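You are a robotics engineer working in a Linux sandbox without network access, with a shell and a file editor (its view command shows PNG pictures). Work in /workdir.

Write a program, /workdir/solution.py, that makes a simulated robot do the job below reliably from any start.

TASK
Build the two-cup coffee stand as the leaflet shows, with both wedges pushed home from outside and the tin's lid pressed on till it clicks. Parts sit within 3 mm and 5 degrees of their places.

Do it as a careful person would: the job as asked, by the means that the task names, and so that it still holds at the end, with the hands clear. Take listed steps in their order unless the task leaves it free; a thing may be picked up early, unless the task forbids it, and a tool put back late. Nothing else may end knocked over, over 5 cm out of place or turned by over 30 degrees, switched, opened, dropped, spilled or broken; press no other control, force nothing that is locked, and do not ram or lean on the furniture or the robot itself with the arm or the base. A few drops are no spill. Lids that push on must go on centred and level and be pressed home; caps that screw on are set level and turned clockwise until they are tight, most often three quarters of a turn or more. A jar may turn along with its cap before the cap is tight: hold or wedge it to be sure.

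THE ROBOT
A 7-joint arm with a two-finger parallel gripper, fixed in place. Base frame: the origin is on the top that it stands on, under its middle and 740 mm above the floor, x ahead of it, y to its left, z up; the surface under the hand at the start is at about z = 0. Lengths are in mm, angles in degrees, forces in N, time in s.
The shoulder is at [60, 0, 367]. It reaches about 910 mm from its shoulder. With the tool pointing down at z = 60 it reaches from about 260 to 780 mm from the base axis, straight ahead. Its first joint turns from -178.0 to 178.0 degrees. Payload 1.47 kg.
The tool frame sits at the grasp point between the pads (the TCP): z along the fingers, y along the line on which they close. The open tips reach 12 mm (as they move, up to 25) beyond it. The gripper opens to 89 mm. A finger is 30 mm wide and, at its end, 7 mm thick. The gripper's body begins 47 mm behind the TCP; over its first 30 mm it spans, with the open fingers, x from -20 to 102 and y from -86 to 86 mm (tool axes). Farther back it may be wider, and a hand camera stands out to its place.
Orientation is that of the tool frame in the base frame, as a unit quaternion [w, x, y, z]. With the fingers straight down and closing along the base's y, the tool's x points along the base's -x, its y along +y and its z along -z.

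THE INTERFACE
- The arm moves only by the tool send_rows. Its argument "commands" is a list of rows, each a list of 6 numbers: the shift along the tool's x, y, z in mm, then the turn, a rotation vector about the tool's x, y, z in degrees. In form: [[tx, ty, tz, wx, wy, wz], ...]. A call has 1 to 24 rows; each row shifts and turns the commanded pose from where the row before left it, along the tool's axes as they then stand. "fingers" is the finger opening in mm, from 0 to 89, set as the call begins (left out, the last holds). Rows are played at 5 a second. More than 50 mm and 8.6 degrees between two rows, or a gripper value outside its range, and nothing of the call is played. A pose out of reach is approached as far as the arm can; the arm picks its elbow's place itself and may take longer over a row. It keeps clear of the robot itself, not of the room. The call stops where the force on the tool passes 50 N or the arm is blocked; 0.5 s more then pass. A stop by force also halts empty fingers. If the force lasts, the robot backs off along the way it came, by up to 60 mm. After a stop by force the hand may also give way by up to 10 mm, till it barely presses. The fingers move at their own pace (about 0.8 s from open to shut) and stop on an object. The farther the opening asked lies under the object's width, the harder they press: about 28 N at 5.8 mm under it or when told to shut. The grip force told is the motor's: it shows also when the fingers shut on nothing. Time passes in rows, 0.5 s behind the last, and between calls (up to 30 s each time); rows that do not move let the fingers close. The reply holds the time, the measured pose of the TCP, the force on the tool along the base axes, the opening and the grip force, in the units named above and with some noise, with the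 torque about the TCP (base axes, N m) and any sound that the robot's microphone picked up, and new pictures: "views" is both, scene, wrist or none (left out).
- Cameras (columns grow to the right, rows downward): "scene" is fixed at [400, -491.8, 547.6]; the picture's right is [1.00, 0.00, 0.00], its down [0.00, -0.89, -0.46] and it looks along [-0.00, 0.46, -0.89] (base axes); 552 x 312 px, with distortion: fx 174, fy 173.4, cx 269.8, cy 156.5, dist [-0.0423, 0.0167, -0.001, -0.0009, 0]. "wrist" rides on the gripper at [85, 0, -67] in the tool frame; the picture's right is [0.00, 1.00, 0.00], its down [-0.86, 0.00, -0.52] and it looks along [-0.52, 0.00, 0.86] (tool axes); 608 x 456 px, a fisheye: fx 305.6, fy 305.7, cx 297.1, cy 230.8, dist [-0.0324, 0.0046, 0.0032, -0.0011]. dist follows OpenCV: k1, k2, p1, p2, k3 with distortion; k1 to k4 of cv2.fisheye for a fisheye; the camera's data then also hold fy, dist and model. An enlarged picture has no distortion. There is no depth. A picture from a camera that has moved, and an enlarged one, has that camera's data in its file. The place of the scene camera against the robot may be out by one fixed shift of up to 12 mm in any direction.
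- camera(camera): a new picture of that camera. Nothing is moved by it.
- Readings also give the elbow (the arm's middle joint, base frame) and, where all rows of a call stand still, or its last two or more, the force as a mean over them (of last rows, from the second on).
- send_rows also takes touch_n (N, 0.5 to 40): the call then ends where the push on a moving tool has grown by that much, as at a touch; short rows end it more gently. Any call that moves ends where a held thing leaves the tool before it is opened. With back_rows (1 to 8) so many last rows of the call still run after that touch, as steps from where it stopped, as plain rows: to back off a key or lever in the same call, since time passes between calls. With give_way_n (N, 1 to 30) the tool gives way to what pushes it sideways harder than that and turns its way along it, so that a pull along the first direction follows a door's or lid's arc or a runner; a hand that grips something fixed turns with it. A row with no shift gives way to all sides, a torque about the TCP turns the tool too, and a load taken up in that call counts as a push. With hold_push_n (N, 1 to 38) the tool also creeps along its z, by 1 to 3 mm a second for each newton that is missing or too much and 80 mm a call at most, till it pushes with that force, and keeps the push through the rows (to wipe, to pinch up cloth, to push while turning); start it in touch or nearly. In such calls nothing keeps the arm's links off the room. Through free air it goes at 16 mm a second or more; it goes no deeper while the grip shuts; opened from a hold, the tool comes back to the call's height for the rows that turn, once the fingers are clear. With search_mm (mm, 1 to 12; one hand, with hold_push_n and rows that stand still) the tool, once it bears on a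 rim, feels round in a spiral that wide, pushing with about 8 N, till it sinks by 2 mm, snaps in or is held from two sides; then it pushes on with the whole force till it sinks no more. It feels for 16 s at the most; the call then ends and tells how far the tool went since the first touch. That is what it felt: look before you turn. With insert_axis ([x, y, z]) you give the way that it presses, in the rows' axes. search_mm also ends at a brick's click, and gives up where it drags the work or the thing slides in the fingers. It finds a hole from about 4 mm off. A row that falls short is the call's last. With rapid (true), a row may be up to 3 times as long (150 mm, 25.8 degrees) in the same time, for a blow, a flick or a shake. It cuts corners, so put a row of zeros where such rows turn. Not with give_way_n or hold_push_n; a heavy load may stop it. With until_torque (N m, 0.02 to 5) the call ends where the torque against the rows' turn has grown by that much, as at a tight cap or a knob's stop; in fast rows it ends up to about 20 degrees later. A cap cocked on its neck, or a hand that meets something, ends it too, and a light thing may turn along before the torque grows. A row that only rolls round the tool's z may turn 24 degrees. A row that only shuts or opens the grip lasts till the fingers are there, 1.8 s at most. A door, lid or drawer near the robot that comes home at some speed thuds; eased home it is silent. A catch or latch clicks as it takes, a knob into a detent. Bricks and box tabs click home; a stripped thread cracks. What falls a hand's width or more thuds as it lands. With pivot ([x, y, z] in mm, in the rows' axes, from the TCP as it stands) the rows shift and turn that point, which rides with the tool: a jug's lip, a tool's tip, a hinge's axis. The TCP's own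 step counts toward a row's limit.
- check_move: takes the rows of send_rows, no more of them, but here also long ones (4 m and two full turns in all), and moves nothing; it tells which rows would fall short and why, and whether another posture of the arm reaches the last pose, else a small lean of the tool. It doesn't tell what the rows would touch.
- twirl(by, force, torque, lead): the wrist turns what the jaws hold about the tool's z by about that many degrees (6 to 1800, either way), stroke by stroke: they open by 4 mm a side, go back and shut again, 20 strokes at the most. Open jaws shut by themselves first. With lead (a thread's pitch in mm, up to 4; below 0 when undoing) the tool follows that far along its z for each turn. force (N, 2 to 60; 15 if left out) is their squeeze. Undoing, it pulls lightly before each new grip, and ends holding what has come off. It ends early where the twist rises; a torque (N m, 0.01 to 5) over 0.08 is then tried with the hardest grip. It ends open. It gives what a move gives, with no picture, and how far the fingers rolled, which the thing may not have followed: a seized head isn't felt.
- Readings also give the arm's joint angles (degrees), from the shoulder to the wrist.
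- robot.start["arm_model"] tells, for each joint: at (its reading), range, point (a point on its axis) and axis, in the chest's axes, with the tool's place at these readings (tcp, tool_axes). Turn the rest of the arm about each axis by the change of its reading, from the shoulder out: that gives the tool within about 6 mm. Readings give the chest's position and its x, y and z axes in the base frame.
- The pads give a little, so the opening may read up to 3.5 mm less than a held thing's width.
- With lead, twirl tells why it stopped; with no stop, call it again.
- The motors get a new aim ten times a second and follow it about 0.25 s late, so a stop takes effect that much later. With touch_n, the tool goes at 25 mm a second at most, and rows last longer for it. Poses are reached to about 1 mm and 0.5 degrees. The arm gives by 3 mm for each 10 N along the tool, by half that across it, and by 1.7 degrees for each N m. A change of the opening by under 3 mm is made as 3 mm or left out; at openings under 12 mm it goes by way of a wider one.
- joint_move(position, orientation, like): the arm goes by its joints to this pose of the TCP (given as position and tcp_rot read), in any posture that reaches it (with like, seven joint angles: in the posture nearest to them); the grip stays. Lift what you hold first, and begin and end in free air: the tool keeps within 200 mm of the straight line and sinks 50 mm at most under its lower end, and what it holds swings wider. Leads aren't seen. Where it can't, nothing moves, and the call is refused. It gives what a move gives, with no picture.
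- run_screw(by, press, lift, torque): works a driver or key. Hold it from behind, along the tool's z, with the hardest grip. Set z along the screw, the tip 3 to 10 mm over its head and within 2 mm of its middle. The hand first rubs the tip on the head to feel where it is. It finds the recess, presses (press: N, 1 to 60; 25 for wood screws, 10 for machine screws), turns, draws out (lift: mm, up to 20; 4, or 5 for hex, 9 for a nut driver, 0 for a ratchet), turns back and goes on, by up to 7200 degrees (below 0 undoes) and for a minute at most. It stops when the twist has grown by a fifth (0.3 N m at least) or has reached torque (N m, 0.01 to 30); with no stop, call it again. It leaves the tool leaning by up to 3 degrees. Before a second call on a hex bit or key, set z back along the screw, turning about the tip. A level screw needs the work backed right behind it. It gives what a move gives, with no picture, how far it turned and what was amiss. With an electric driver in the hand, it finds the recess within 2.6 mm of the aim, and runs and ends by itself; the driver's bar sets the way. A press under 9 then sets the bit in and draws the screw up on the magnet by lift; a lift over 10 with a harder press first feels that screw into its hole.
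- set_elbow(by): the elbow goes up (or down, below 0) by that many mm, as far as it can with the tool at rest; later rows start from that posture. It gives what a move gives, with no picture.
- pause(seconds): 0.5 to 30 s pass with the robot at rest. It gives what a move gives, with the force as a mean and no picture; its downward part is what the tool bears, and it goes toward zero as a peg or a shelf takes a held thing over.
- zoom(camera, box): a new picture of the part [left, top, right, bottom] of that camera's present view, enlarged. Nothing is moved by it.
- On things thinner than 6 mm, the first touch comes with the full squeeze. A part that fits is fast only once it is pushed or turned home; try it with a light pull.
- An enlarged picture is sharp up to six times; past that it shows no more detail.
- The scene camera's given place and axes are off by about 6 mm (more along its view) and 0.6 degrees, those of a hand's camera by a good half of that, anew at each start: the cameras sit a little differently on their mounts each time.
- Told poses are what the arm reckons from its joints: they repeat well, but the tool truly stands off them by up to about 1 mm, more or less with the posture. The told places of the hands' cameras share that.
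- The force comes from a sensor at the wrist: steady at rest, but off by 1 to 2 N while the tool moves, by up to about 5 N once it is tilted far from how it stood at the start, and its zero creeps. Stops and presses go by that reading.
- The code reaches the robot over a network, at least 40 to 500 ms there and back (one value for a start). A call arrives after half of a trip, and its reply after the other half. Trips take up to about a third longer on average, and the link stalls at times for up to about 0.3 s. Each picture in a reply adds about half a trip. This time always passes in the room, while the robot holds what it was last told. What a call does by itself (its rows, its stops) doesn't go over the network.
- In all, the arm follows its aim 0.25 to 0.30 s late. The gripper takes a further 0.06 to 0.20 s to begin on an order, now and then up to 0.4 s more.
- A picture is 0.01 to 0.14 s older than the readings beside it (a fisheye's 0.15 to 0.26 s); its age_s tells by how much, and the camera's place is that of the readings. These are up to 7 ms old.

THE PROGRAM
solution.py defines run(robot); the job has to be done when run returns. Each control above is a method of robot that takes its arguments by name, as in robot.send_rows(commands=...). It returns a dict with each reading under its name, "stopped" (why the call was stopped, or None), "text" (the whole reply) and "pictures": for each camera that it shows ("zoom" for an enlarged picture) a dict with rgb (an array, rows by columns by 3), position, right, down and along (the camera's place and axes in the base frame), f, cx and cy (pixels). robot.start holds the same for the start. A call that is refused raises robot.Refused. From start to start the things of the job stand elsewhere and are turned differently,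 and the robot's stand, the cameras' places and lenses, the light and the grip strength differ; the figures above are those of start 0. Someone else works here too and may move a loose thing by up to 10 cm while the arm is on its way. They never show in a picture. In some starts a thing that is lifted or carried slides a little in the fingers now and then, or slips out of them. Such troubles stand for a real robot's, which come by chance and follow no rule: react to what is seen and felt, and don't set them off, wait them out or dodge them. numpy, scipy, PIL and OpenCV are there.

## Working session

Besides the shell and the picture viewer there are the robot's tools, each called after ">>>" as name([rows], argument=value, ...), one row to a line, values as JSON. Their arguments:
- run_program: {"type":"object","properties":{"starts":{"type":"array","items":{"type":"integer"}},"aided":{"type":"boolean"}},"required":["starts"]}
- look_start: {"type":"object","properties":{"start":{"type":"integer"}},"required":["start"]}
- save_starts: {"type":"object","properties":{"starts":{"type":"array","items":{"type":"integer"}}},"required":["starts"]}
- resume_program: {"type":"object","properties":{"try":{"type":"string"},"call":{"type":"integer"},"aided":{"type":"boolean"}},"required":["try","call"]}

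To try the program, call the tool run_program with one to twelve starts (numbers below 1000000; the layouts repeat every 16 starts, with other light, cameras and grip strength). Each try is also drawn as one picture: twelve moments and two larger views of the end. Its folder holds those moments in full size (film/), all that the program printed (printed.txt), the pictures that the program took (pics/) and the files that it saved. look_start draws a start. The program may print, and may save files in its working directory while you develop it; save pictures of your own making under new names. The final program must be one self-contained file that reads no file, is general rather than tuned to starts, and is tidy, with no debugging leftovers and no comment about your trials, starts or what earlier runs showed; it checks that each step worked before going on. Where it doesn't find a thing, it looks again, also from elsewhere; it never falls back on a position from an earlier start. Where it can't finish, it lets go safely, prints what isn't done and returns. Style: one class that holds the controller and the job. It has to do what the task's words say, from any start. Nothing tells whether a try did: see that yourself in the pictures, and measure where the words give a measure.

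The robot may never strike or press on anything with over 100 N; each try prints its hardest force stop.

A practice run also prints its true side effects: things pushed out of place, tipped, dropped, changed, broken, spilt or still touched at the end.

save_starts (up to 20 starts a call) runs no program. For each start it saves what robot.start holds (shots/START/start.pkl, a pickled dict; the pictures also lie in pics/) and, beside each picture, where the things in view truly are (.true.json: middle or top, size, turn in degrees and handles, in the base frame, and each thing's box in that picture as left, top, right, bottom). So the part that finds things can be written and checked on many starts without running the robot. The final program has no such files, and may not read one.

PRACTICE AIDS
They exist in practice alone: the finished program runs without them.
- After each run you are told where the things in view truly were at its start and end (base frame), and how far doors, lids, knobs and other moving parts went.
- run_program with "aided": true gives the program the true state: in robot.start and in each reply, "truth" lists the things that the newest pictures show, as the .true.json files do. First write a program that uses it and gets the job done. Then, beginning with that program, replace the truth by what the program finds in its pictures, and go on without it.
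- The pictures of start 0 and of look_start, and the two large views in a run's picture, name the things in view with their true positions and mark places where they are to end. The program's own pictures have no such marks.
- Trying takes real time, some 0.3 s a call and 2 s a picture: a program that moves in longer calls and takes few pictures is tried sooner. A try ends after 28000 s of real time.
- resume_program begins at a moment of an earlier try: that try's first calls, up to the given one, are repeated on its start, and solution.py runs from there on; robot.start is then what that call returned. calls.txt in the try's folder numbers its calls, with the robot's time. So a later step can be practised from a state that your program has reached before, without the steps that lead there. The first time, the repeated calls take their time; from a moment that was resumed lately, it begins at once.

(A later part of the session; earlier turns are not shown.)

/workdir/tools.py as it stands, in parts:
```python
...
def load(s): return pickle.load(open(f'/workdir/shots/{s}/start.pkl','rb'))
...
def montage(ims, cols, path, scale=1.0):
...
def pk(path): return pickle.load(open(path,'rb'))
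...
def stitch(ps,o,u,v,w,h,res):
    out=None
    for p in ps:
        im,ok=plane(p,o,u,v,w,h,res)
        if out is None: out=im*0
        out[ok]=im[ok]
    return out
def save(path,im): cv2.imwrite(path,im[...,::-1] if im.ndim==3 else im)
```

View /workdir/tmp/a.png

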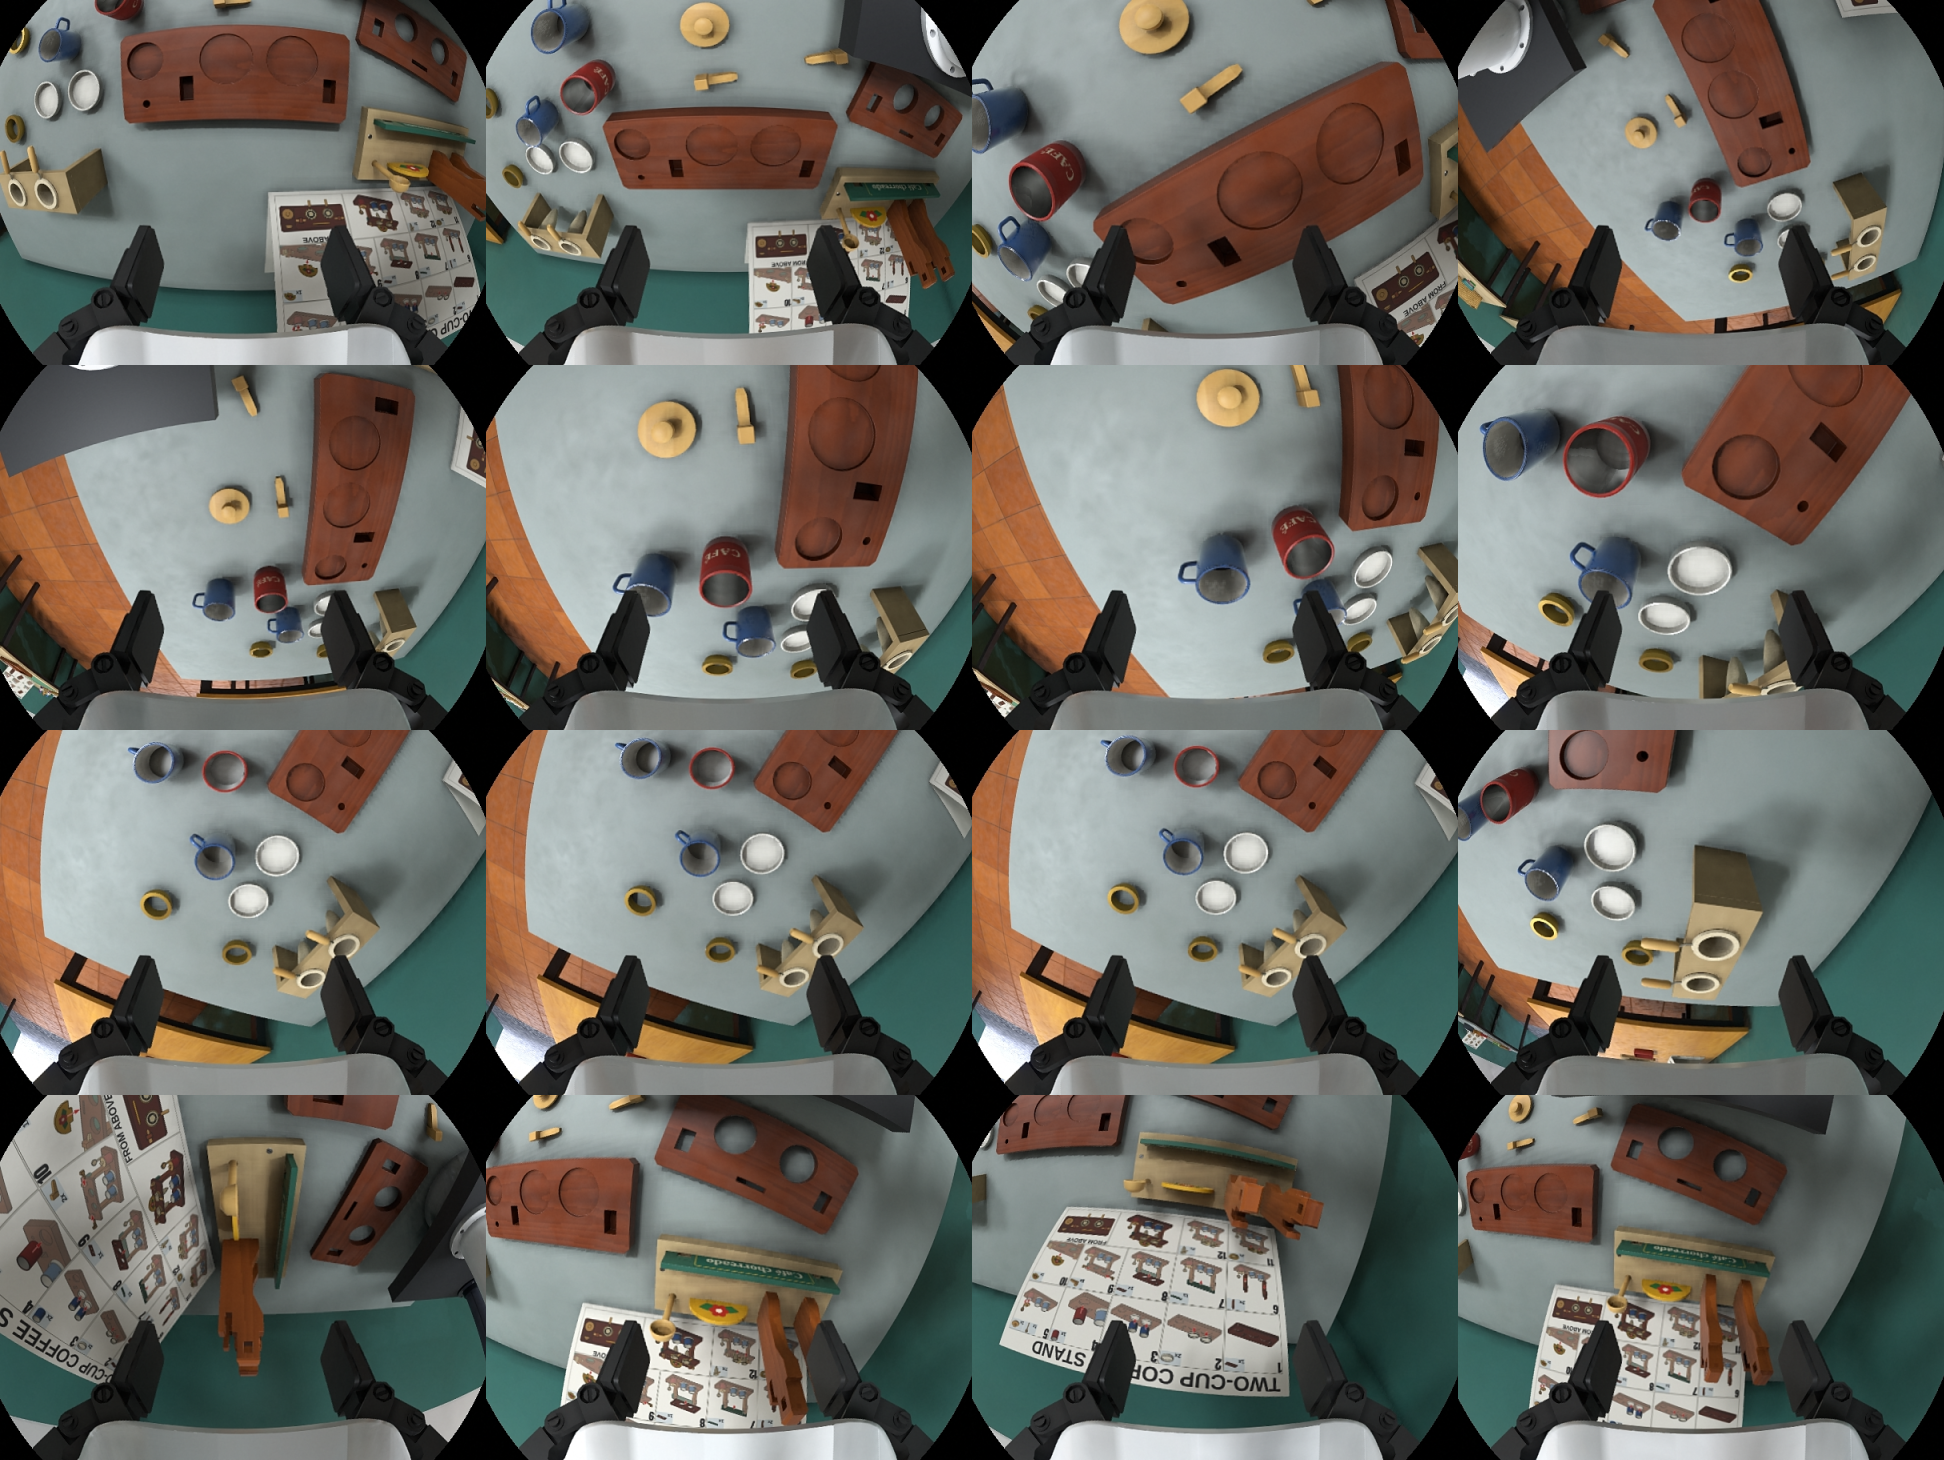

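View /workdir/tmp/b.png

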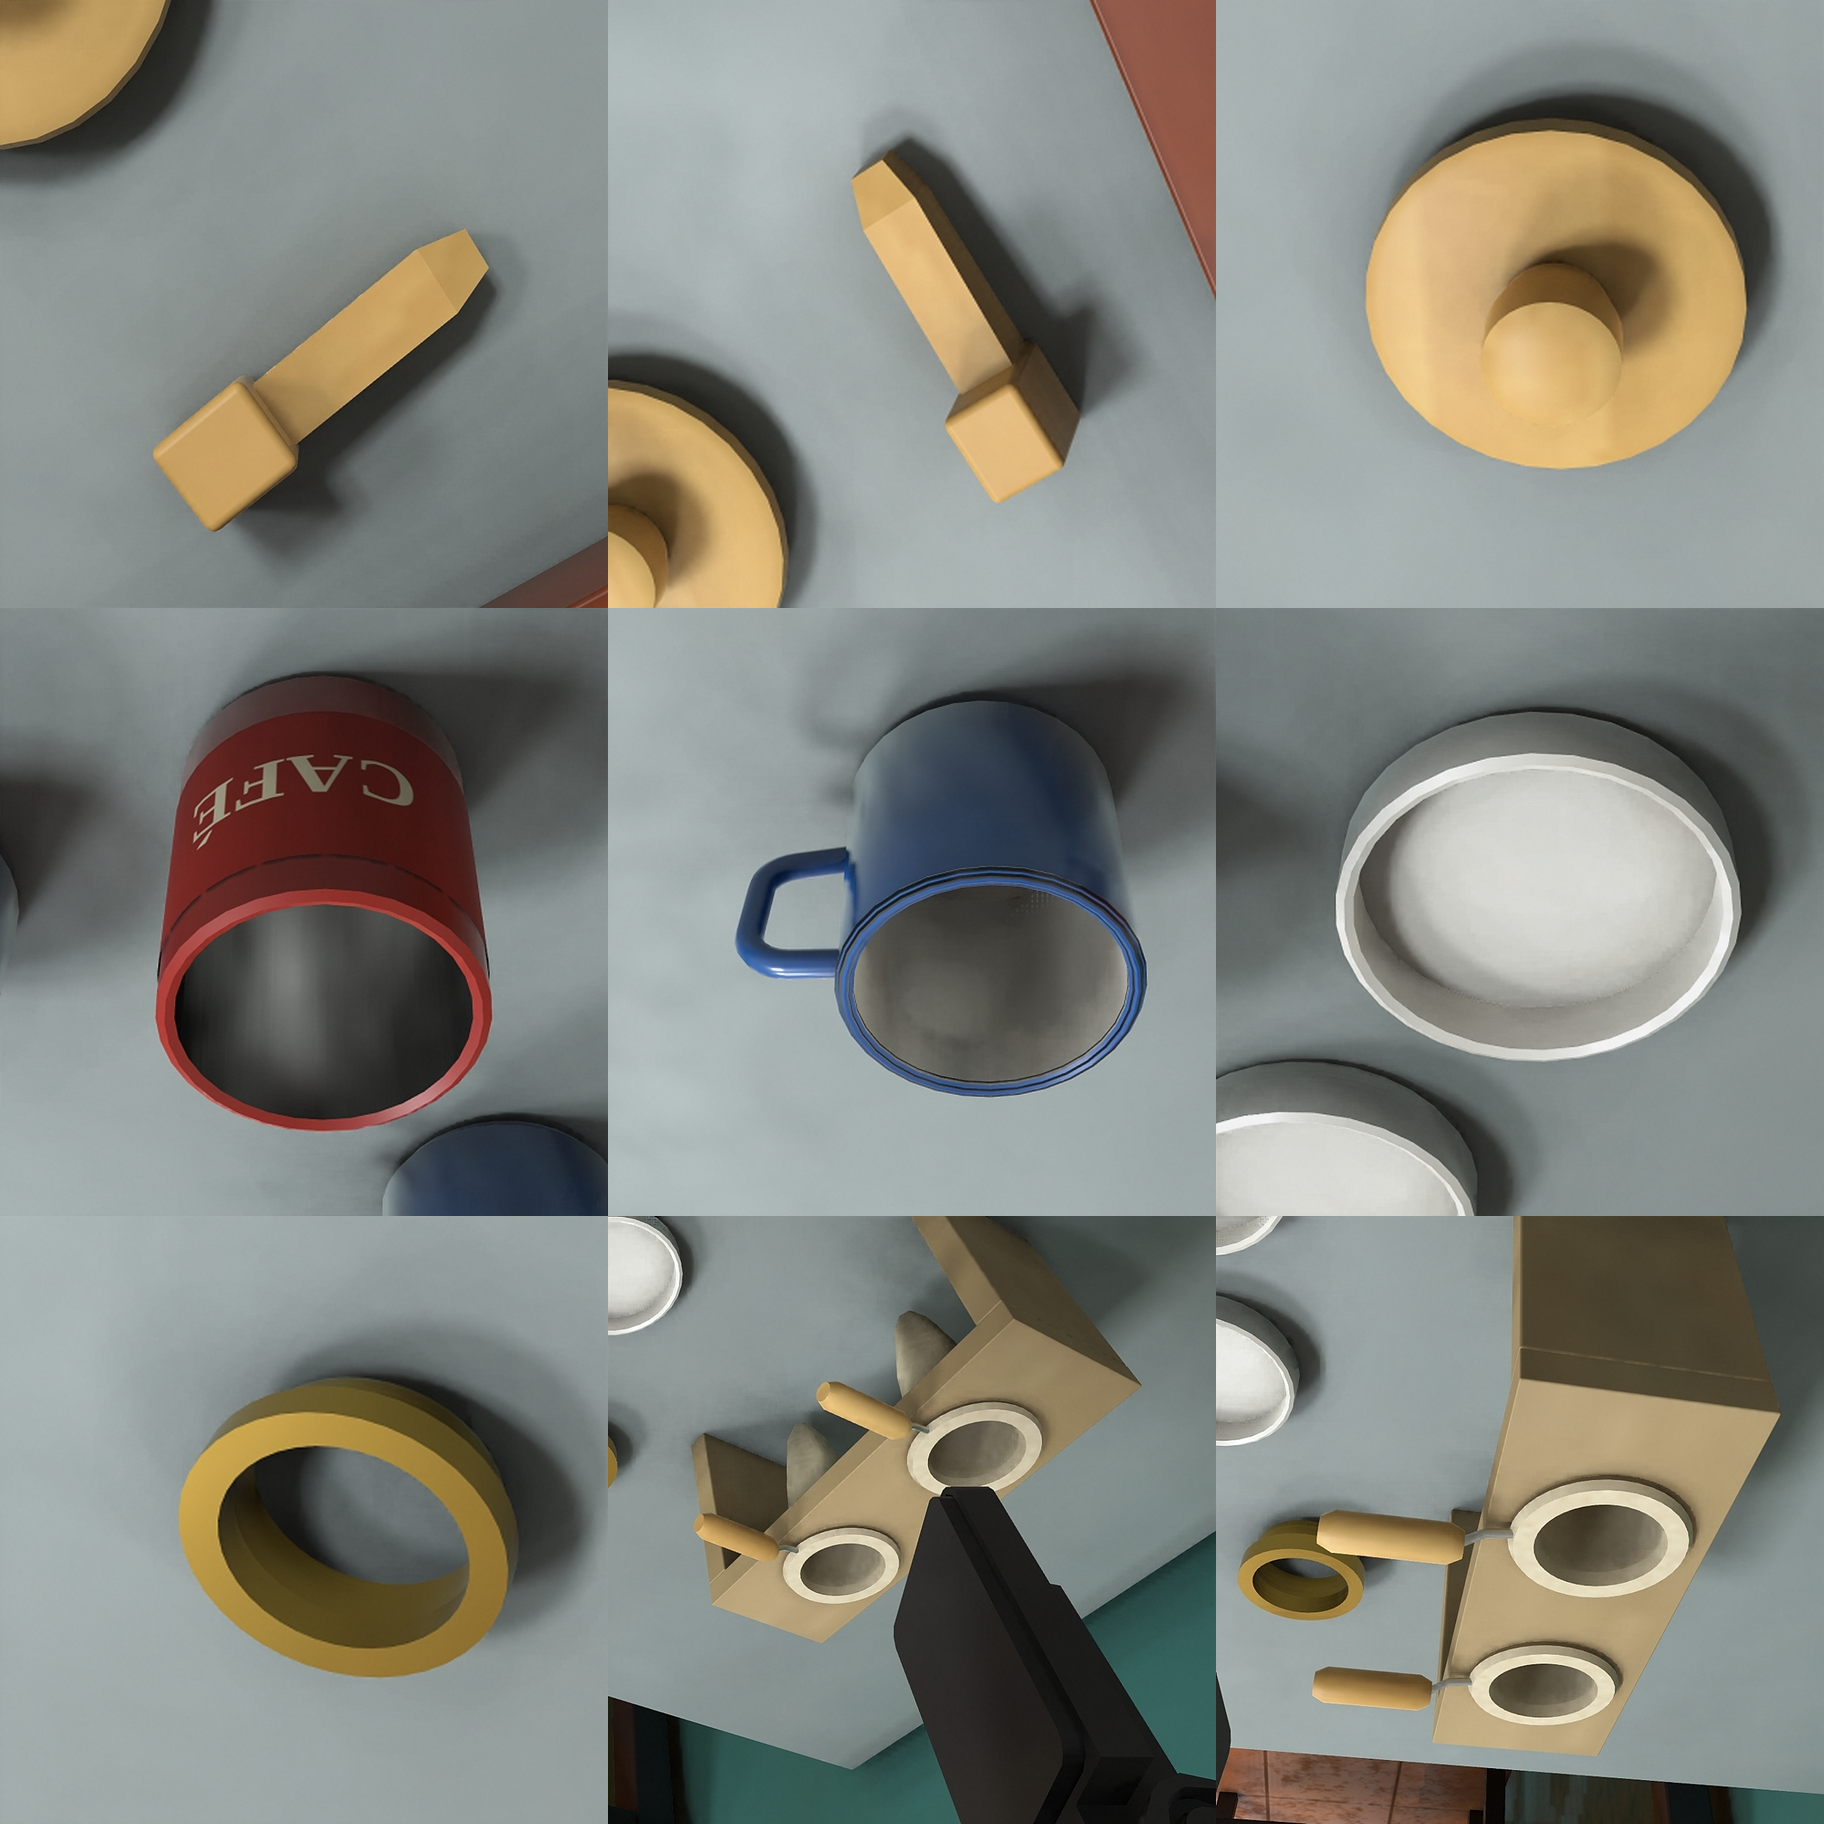

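```bash
cd /workdir; cat >> tools.py <<'EOF'
def grid(im,x0,y0,res,step=10,sx=1,sy=1,lab=2):
    im=im.copy(); ov=im.copy()
    for k in range(-100,100):
        u=int(round((k*step-x0)*sx/res)); v=int(round((k*step-y0)*sy/res))
        if 0<=u<im.shape[1]: cv2.line(ov,(u,0),(u,im.shape[0]),(0,255,255),1)
        if 0<=v<im.shape[0]: cv2.line(ov,(0,v),(im.shape[1],v),(0,255,255),1)
    im=cv2.addWeighted(im,0.8,ov,0.2,0)
    for k in range(-100,100,lab):
        u=int(round((k*step-x0)*sx/res)); v=int(round((k*step-y0)*sy/res))
        if 0<=u<im.shape[1]: cv2.putText(im,str(k*step),(u-12,12),0,0.4,(255,255,0),1)
        if 0<=v<im.shape[0]: cv2.putText(im,str(k*step),(0,v+4),0,0.4,(255,255,0),1)
    return im
def gam(a,g=0.7): return np.clip((a/255.)**g*255,0,255).astype(np.uint8)
EOF
python3 -c "
from tools import *
d='runs/005_start0/'
L=lambda n: pk(d+n+'.pkl')
ps=[L('base')]+[L(f'base_z{i}') for i in range(10)]
im=stitch(ps,[240,-430,25],[0,1,0],[1,0,0],390,180,0.2)
save('tmp/a.png',grid(gam(im),-430,240,0.2))
montage([gam(L(n)['rgb'][::-1,::-1]) for n in 'upS_z0 upS_z1 upS_z4 rack_z1 rack_z2 rack_z4 rack_z5 rackT_z4 rackT_z5'.split()],3,'tmp/b.png',1)
"
```

```text
(no output)
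```

View /workdir/tmp/a.png

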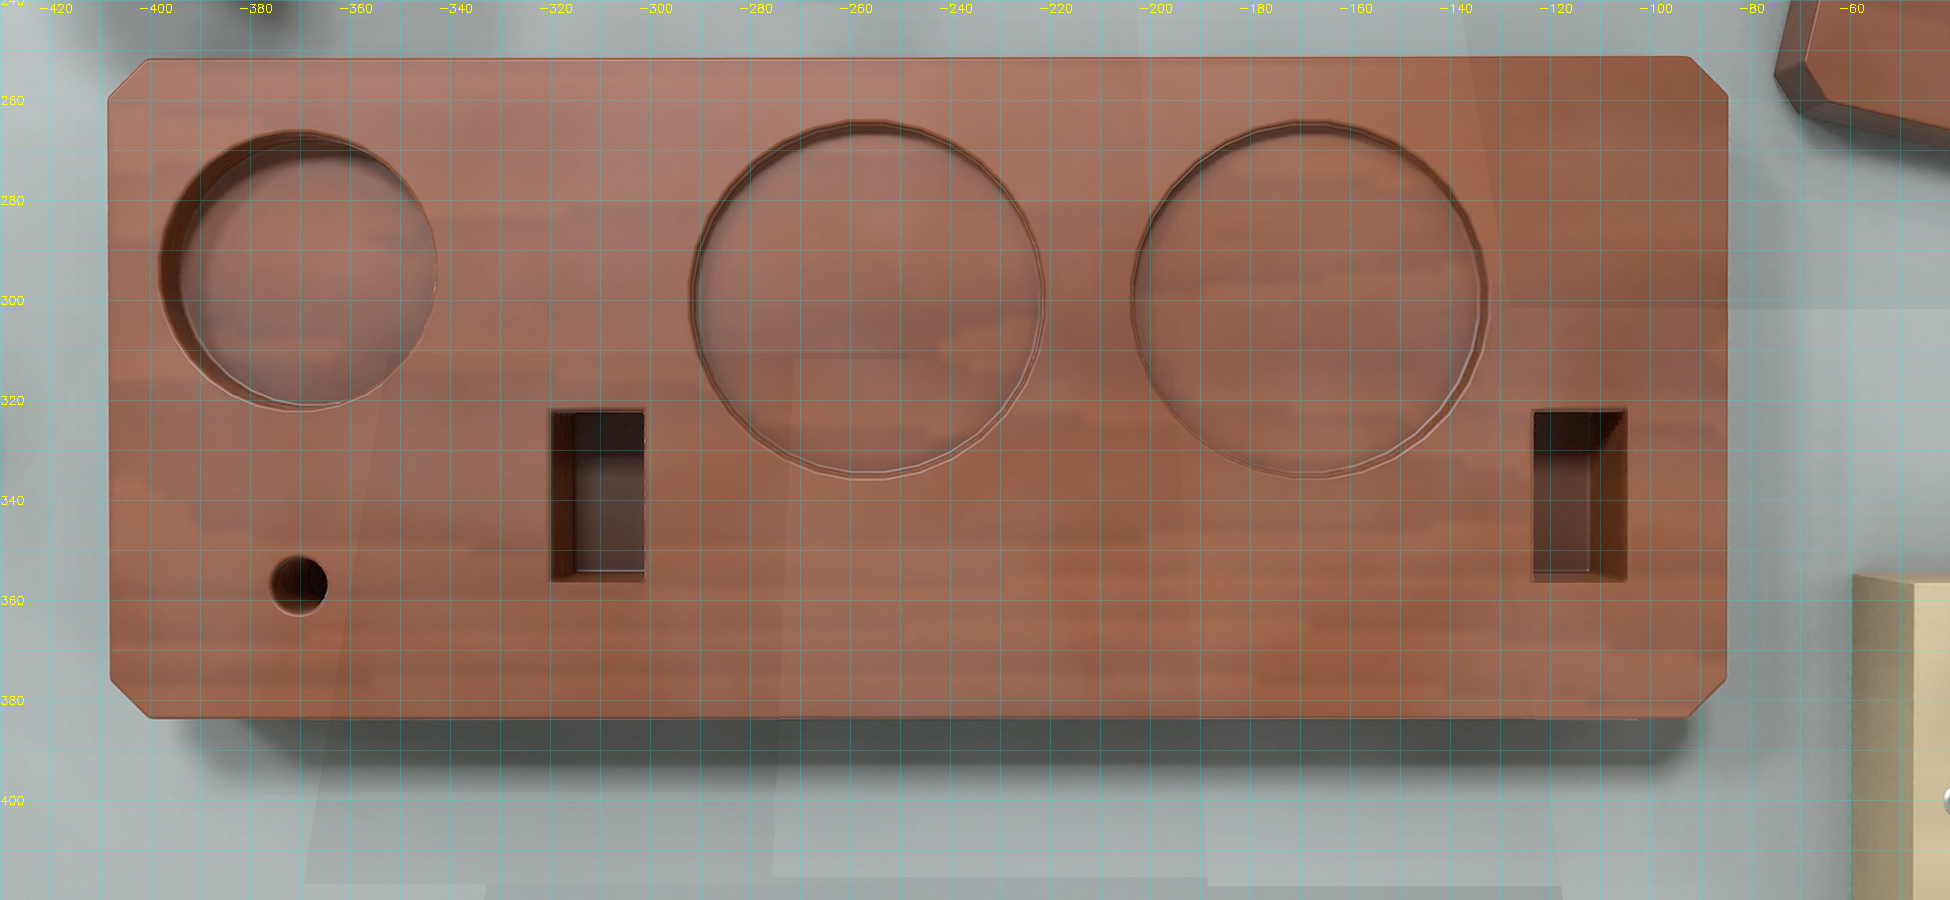

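View /workdir/tmp/b.png

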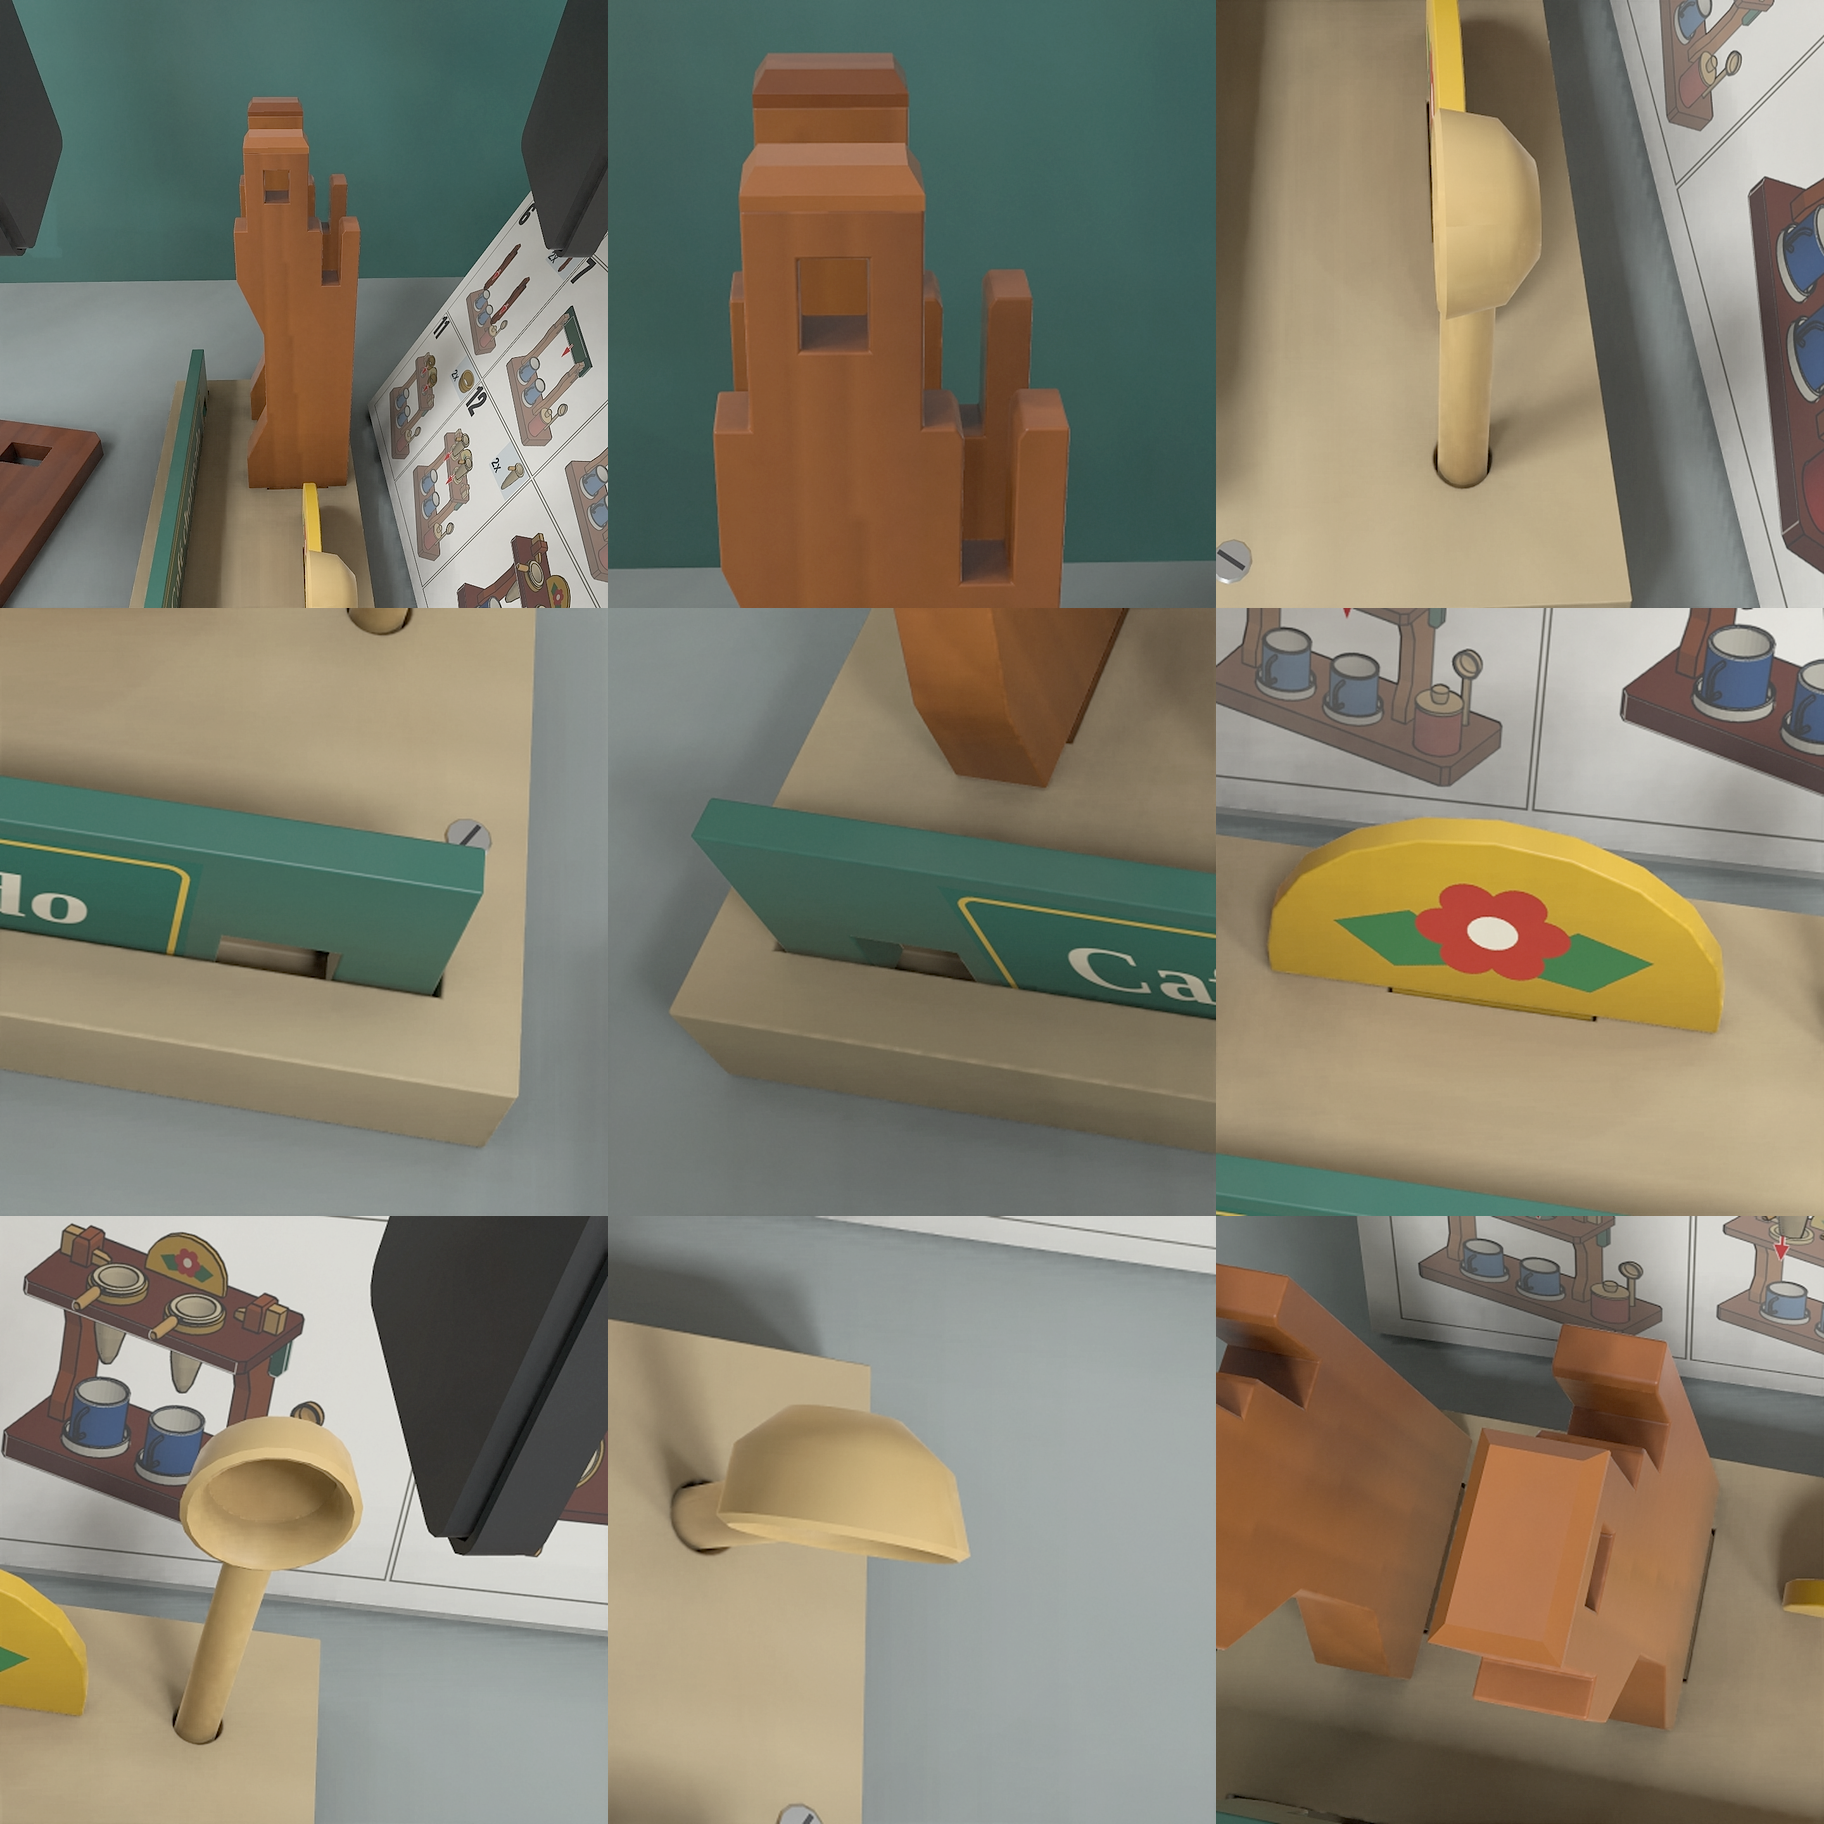

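```bash
cd /workdir; cat > kin.py <<'EOF'
from tools import *
from scipy.spatial.transform import Rotation as Rot
def fk(m,q,all=False):
    R=np.eye(3);t=np.zeros(3);pts=[];ax=[]
    for a,p,q0,qi in zip(m['axis'],m['point'],m['at'],q):
        a=np.array(a);p=np.array(p)
        pts.append(R@p+t+[0,0,367]);ax.append(R@a)
        r=Rot.from_rotvec(a/np.linalg.norm(a)*np.radians(qi-q0)).as_matrix()
        t=R@(p-r@p)+t;R=R@r
    o=R@m['tcp']+t+[0,0,367],R@np.array(m['tool_axes']).T
    return (*o,np.array(pts),np.array(ax)) if all else o
EOF
python3 -c "
from kin import *
np.set_printoptions(precision=2,suppress=True,linewidth=200)
for s in (0,5,8):
    m=load(s)['arm_model']; print(m['range'])
    p,R,pts,ax=fk(m,[0]*7,True); print(p,R.ravel()); print(np.c_[pts,ax])
m=load(0)['arm_model']
print(fk(m,[-65.9, -85.5, 60.0, 155.8, 59.7, 98.6, 125.0]))
from scipy.optimize import least_squares
for flip in (0,1):
  for r in (120,140,160,180,200,220,300,400,600,700):
    for z in (25,150,300):
        def f(v):
            p,R=fk(m,[0,v[0],0,v[1],175.*0+180*flip,v[2],0]); return [p[0]-60-r,p[2]-z,300*R[0,2],300*(R[2,2]+1)]
        o=least_squares(f,[0,140,-60 if flip else 60]); print(flip,r,z,o.x,round(o.cost,1),end=' | ')
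    print()
montage([load(s)['pictures']['scene']['rgb'] for s in (5,8,12,7,2,9)],3,'tmp/s.png',1.2)
"
```

```text
[[-175.0, 175.0], [-116.0, 118.0], [-175.0, 175.0], [-3.0, 181.0], [-175.0, 175.0], [-95.0, 178.0], [-175.0, 175.0]]
[ -40.9     0.08 1249.45] [-1.  0.  0. -0. -1.  0.  0.  0.  1.]
[[  60.      0.    367.      0.      0.      1.  ]
 [  60.      0.    367.     -0.      1.      0.  ]
 [  60.08    0.03  660.04    0.     -0.      1.  ]
 [ 112.5    -0.    660.04   -0.      1.     -0.  ]
 [  35.02    0.05 1002.62    0.      0.      1.  ]
 [  35.02    0.05 1002.62   -0.      1.     -0.  ]
 [ -40.92    0.02 1099.65    0.      0.      1.  ]]
[[-175.0, 175.0], [-116.0, 118.0], [-175.0, 175.0], [-3.0, 181.0], [-175.0, 175.0], [-95.0, 178.0], [-175.0, 175.0]]
[ -40.92   -0.01 1249.3 ] [-1.  0.  0. -0. -1.  0.  0.  0.  1.]
[[  60.      0.    367.      0.      0.      1.  ]
 [  60.      0.    367.     -0.      1.      0.  ]
 [  60.03   -0.04  660.03    0.     -0.      1.  ]
 [ 112.57   -0.    660.05   -0.      1.     -0.  ]
 [  35.15    0.02 1002.47    0.      0.      1.  ]
 [  35.15    0.02 1002.47   -0.      1.     -0.  ]
 [ -40.93    0.03 1099.5     0.      0.      1.  ]]
[[-175.0, 175.0], [-116.0, 118.0], [-175.0, 175.0], [-3.0, 181.0], [-175.0, 175.0], [-95.0, 178.0], [-175.0, 175.0]]
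[ -40.82   -0.12 1249.38] [-1.  0.  0. -0. -1. -0.  0. -0.  1.]
[[  60.      0.    367.      0.      0.      1.  ]
 [  60.      0.    367.     -0.      1.      0.  ]
 [  60.06    0.04  660.01    0.      0.      1.  ]
 [ 112.59    0.02  660.02   -0.      1.      0.  ]
 [  35.15   -0.01 1002.52    0.     -0.      1.  ]
 [  35.15   -0.01 1002.52   -0.      1.      0.  ]
 [ -40.85   -0.08 1099.58    0.     -0.      1.  ]]
(array([315.61,  41.54, 251.33]), array([[-0.98, -0.17, -0.02],
       [-0.17,  0.98,  0.  ],
       [ 0.02,  0.01, -1.  ]]))
0 120 25 [-102.66  218.93   63.72] 0.0 | 0 120 150 [-134.21  202.9   111.33] 0.0 | 0 120 300 [-86.63 171.09  95.53] 0.0 | 
0 140 25 [ 27.48 184.85 -32.33] 0.0 | 0 140 150 [-80.11 194.72  65.38] 0.0 | 0 140 300 [-79.69 169.98  89.7 ] 0.0 | 
0 160 25 [ 24.14 182.39 -26.53] 0.0 | 0 160 150 [-59.97 190.23  49.74] 0.0 | 0 160 300 [-72.84 168.52  84.32] 0.0 | 
0 180 25 [ 22.1  179.62 -21.73] 0.0 | 0 180 150 [-47.07 186.17  40.9 ] 0.0 | 0 180 300 [-66.19 166.73  79.46] 0.0 | 
0 200 25 [ 20.99 176.64 -17.63] 0.0 | 0 200 150 [-37.73 182.27  35.46] 0.0 | 0 200 300 [-59.82 164.66  75.15] 0.0 | 
0 220 25 [ 20.55 173.49 -14.04] 0.0 | 0 220 150 [-30.45 178.43  32.01] 0.0 | 0 220 300 [-53.77 162.35  71.42] 0.0 | 
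0 300 25 [ 22.6  159.81  -2.42] 0.0 | 0 300 150 [-10.76 163.2   27.56] 0.0 | 0 300 300 [-32.68 151.14  61.53] 0.0 | 
0 400 25 [ 29.45 140.82   9.73] 0.0 | 0 400 150 [  6.13 143.38  30.48] 0.0 | 0 400 300 [-11.47 133.81  57.66] 0.0 | 
0 600 25 [51.86 92.85 35.29] 0.0 | 0 600 150 [36.98 95.21 47.8 ] 0.0 | 0 600 300 [26.52 85.89 67.59] 0.0 | 
0 700 25 [73.94 49.79 56.27] 0.0 | 0 700 150 [60.04 54.38 65.58] 0.0 | 0 700 300 [63.77 22.9  93.28] 0.1 | 
1 120 25 [ 21.37 164.79   6.17] 0.0 | 1 120 150 [-16.61 168.58 -28.02] 0.0 | 1 120 300 [-39.56 155.39 -64.16] 0.0 | 
1 140 25 [ 22.2  161.27   3.48] 0.0 | 1 140 150 [-12.37 164.76 -27.6 ] 0.0 | 1 140 300 [-34.62 152.4  -62.2 ] 0.0 | 
1 160 25 [ 23.23 157.67   0.9 ] 0.0 | 1 160 150 [ -8.5  160.91 -27.58] 0.0 | 1 160 300 [-29.92 149.26 -60.65] 0.0 | 
1 180 25 [ 24.42 153.98  -1.59] 0.0 | 1 180 150 [ -4.9  157.03 -27.86] 0.0 | 1 180 300 [-25.44 145.98 -59.45] 0.0 | 
1 200 25 [ 25.75 150.22  -4.02] 0.0 | 1 200 150 [ -1.5  153.09 -28.4 ] 0.0 | 1 200 300 [-21.16 142.57 -58.58] 0.0 | 
1 220 25 [ 27.21 146.38  -6.4 ] 0.0 | 1 220 150 [  1.75 149.11 -29.14] 0.0 | 1 220 300 [-17.04 139.02 -58.01] 0.0 | 
1 300 25 [ 34.11 130.03 -15.85] 0.0 | 1 300 150 [ 13.91 132.39 -33.69] 0.0 | 1 300 300 [ -1.67 123.46 -58.2 ] 0.0 | 
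1 400 25 [ 45.18 106.43 -28.39] 0.0 | 1 400 150 [ 28.99 108.67 -42.33] 0.0 | 1 400 300 [ 16.86  99.95 -63.18] 0.0 | 
1 600 25 [ 87.7   22.9  -66.21] 328.0 | 1 600 150 [ 77.    22.9  -77.49] 229.5 | 1 600 300 [ 64.07  22.9  -88.34] 820.6 | 
1 700 25 [ 86.54  22.9  -57.93] 5076.3 | 1 700 150 [ 76.65  22.9  -68.25] 4788.9 | 1 700 300 [ 64.86  22.9  -78.09] 6732.2 | 
```

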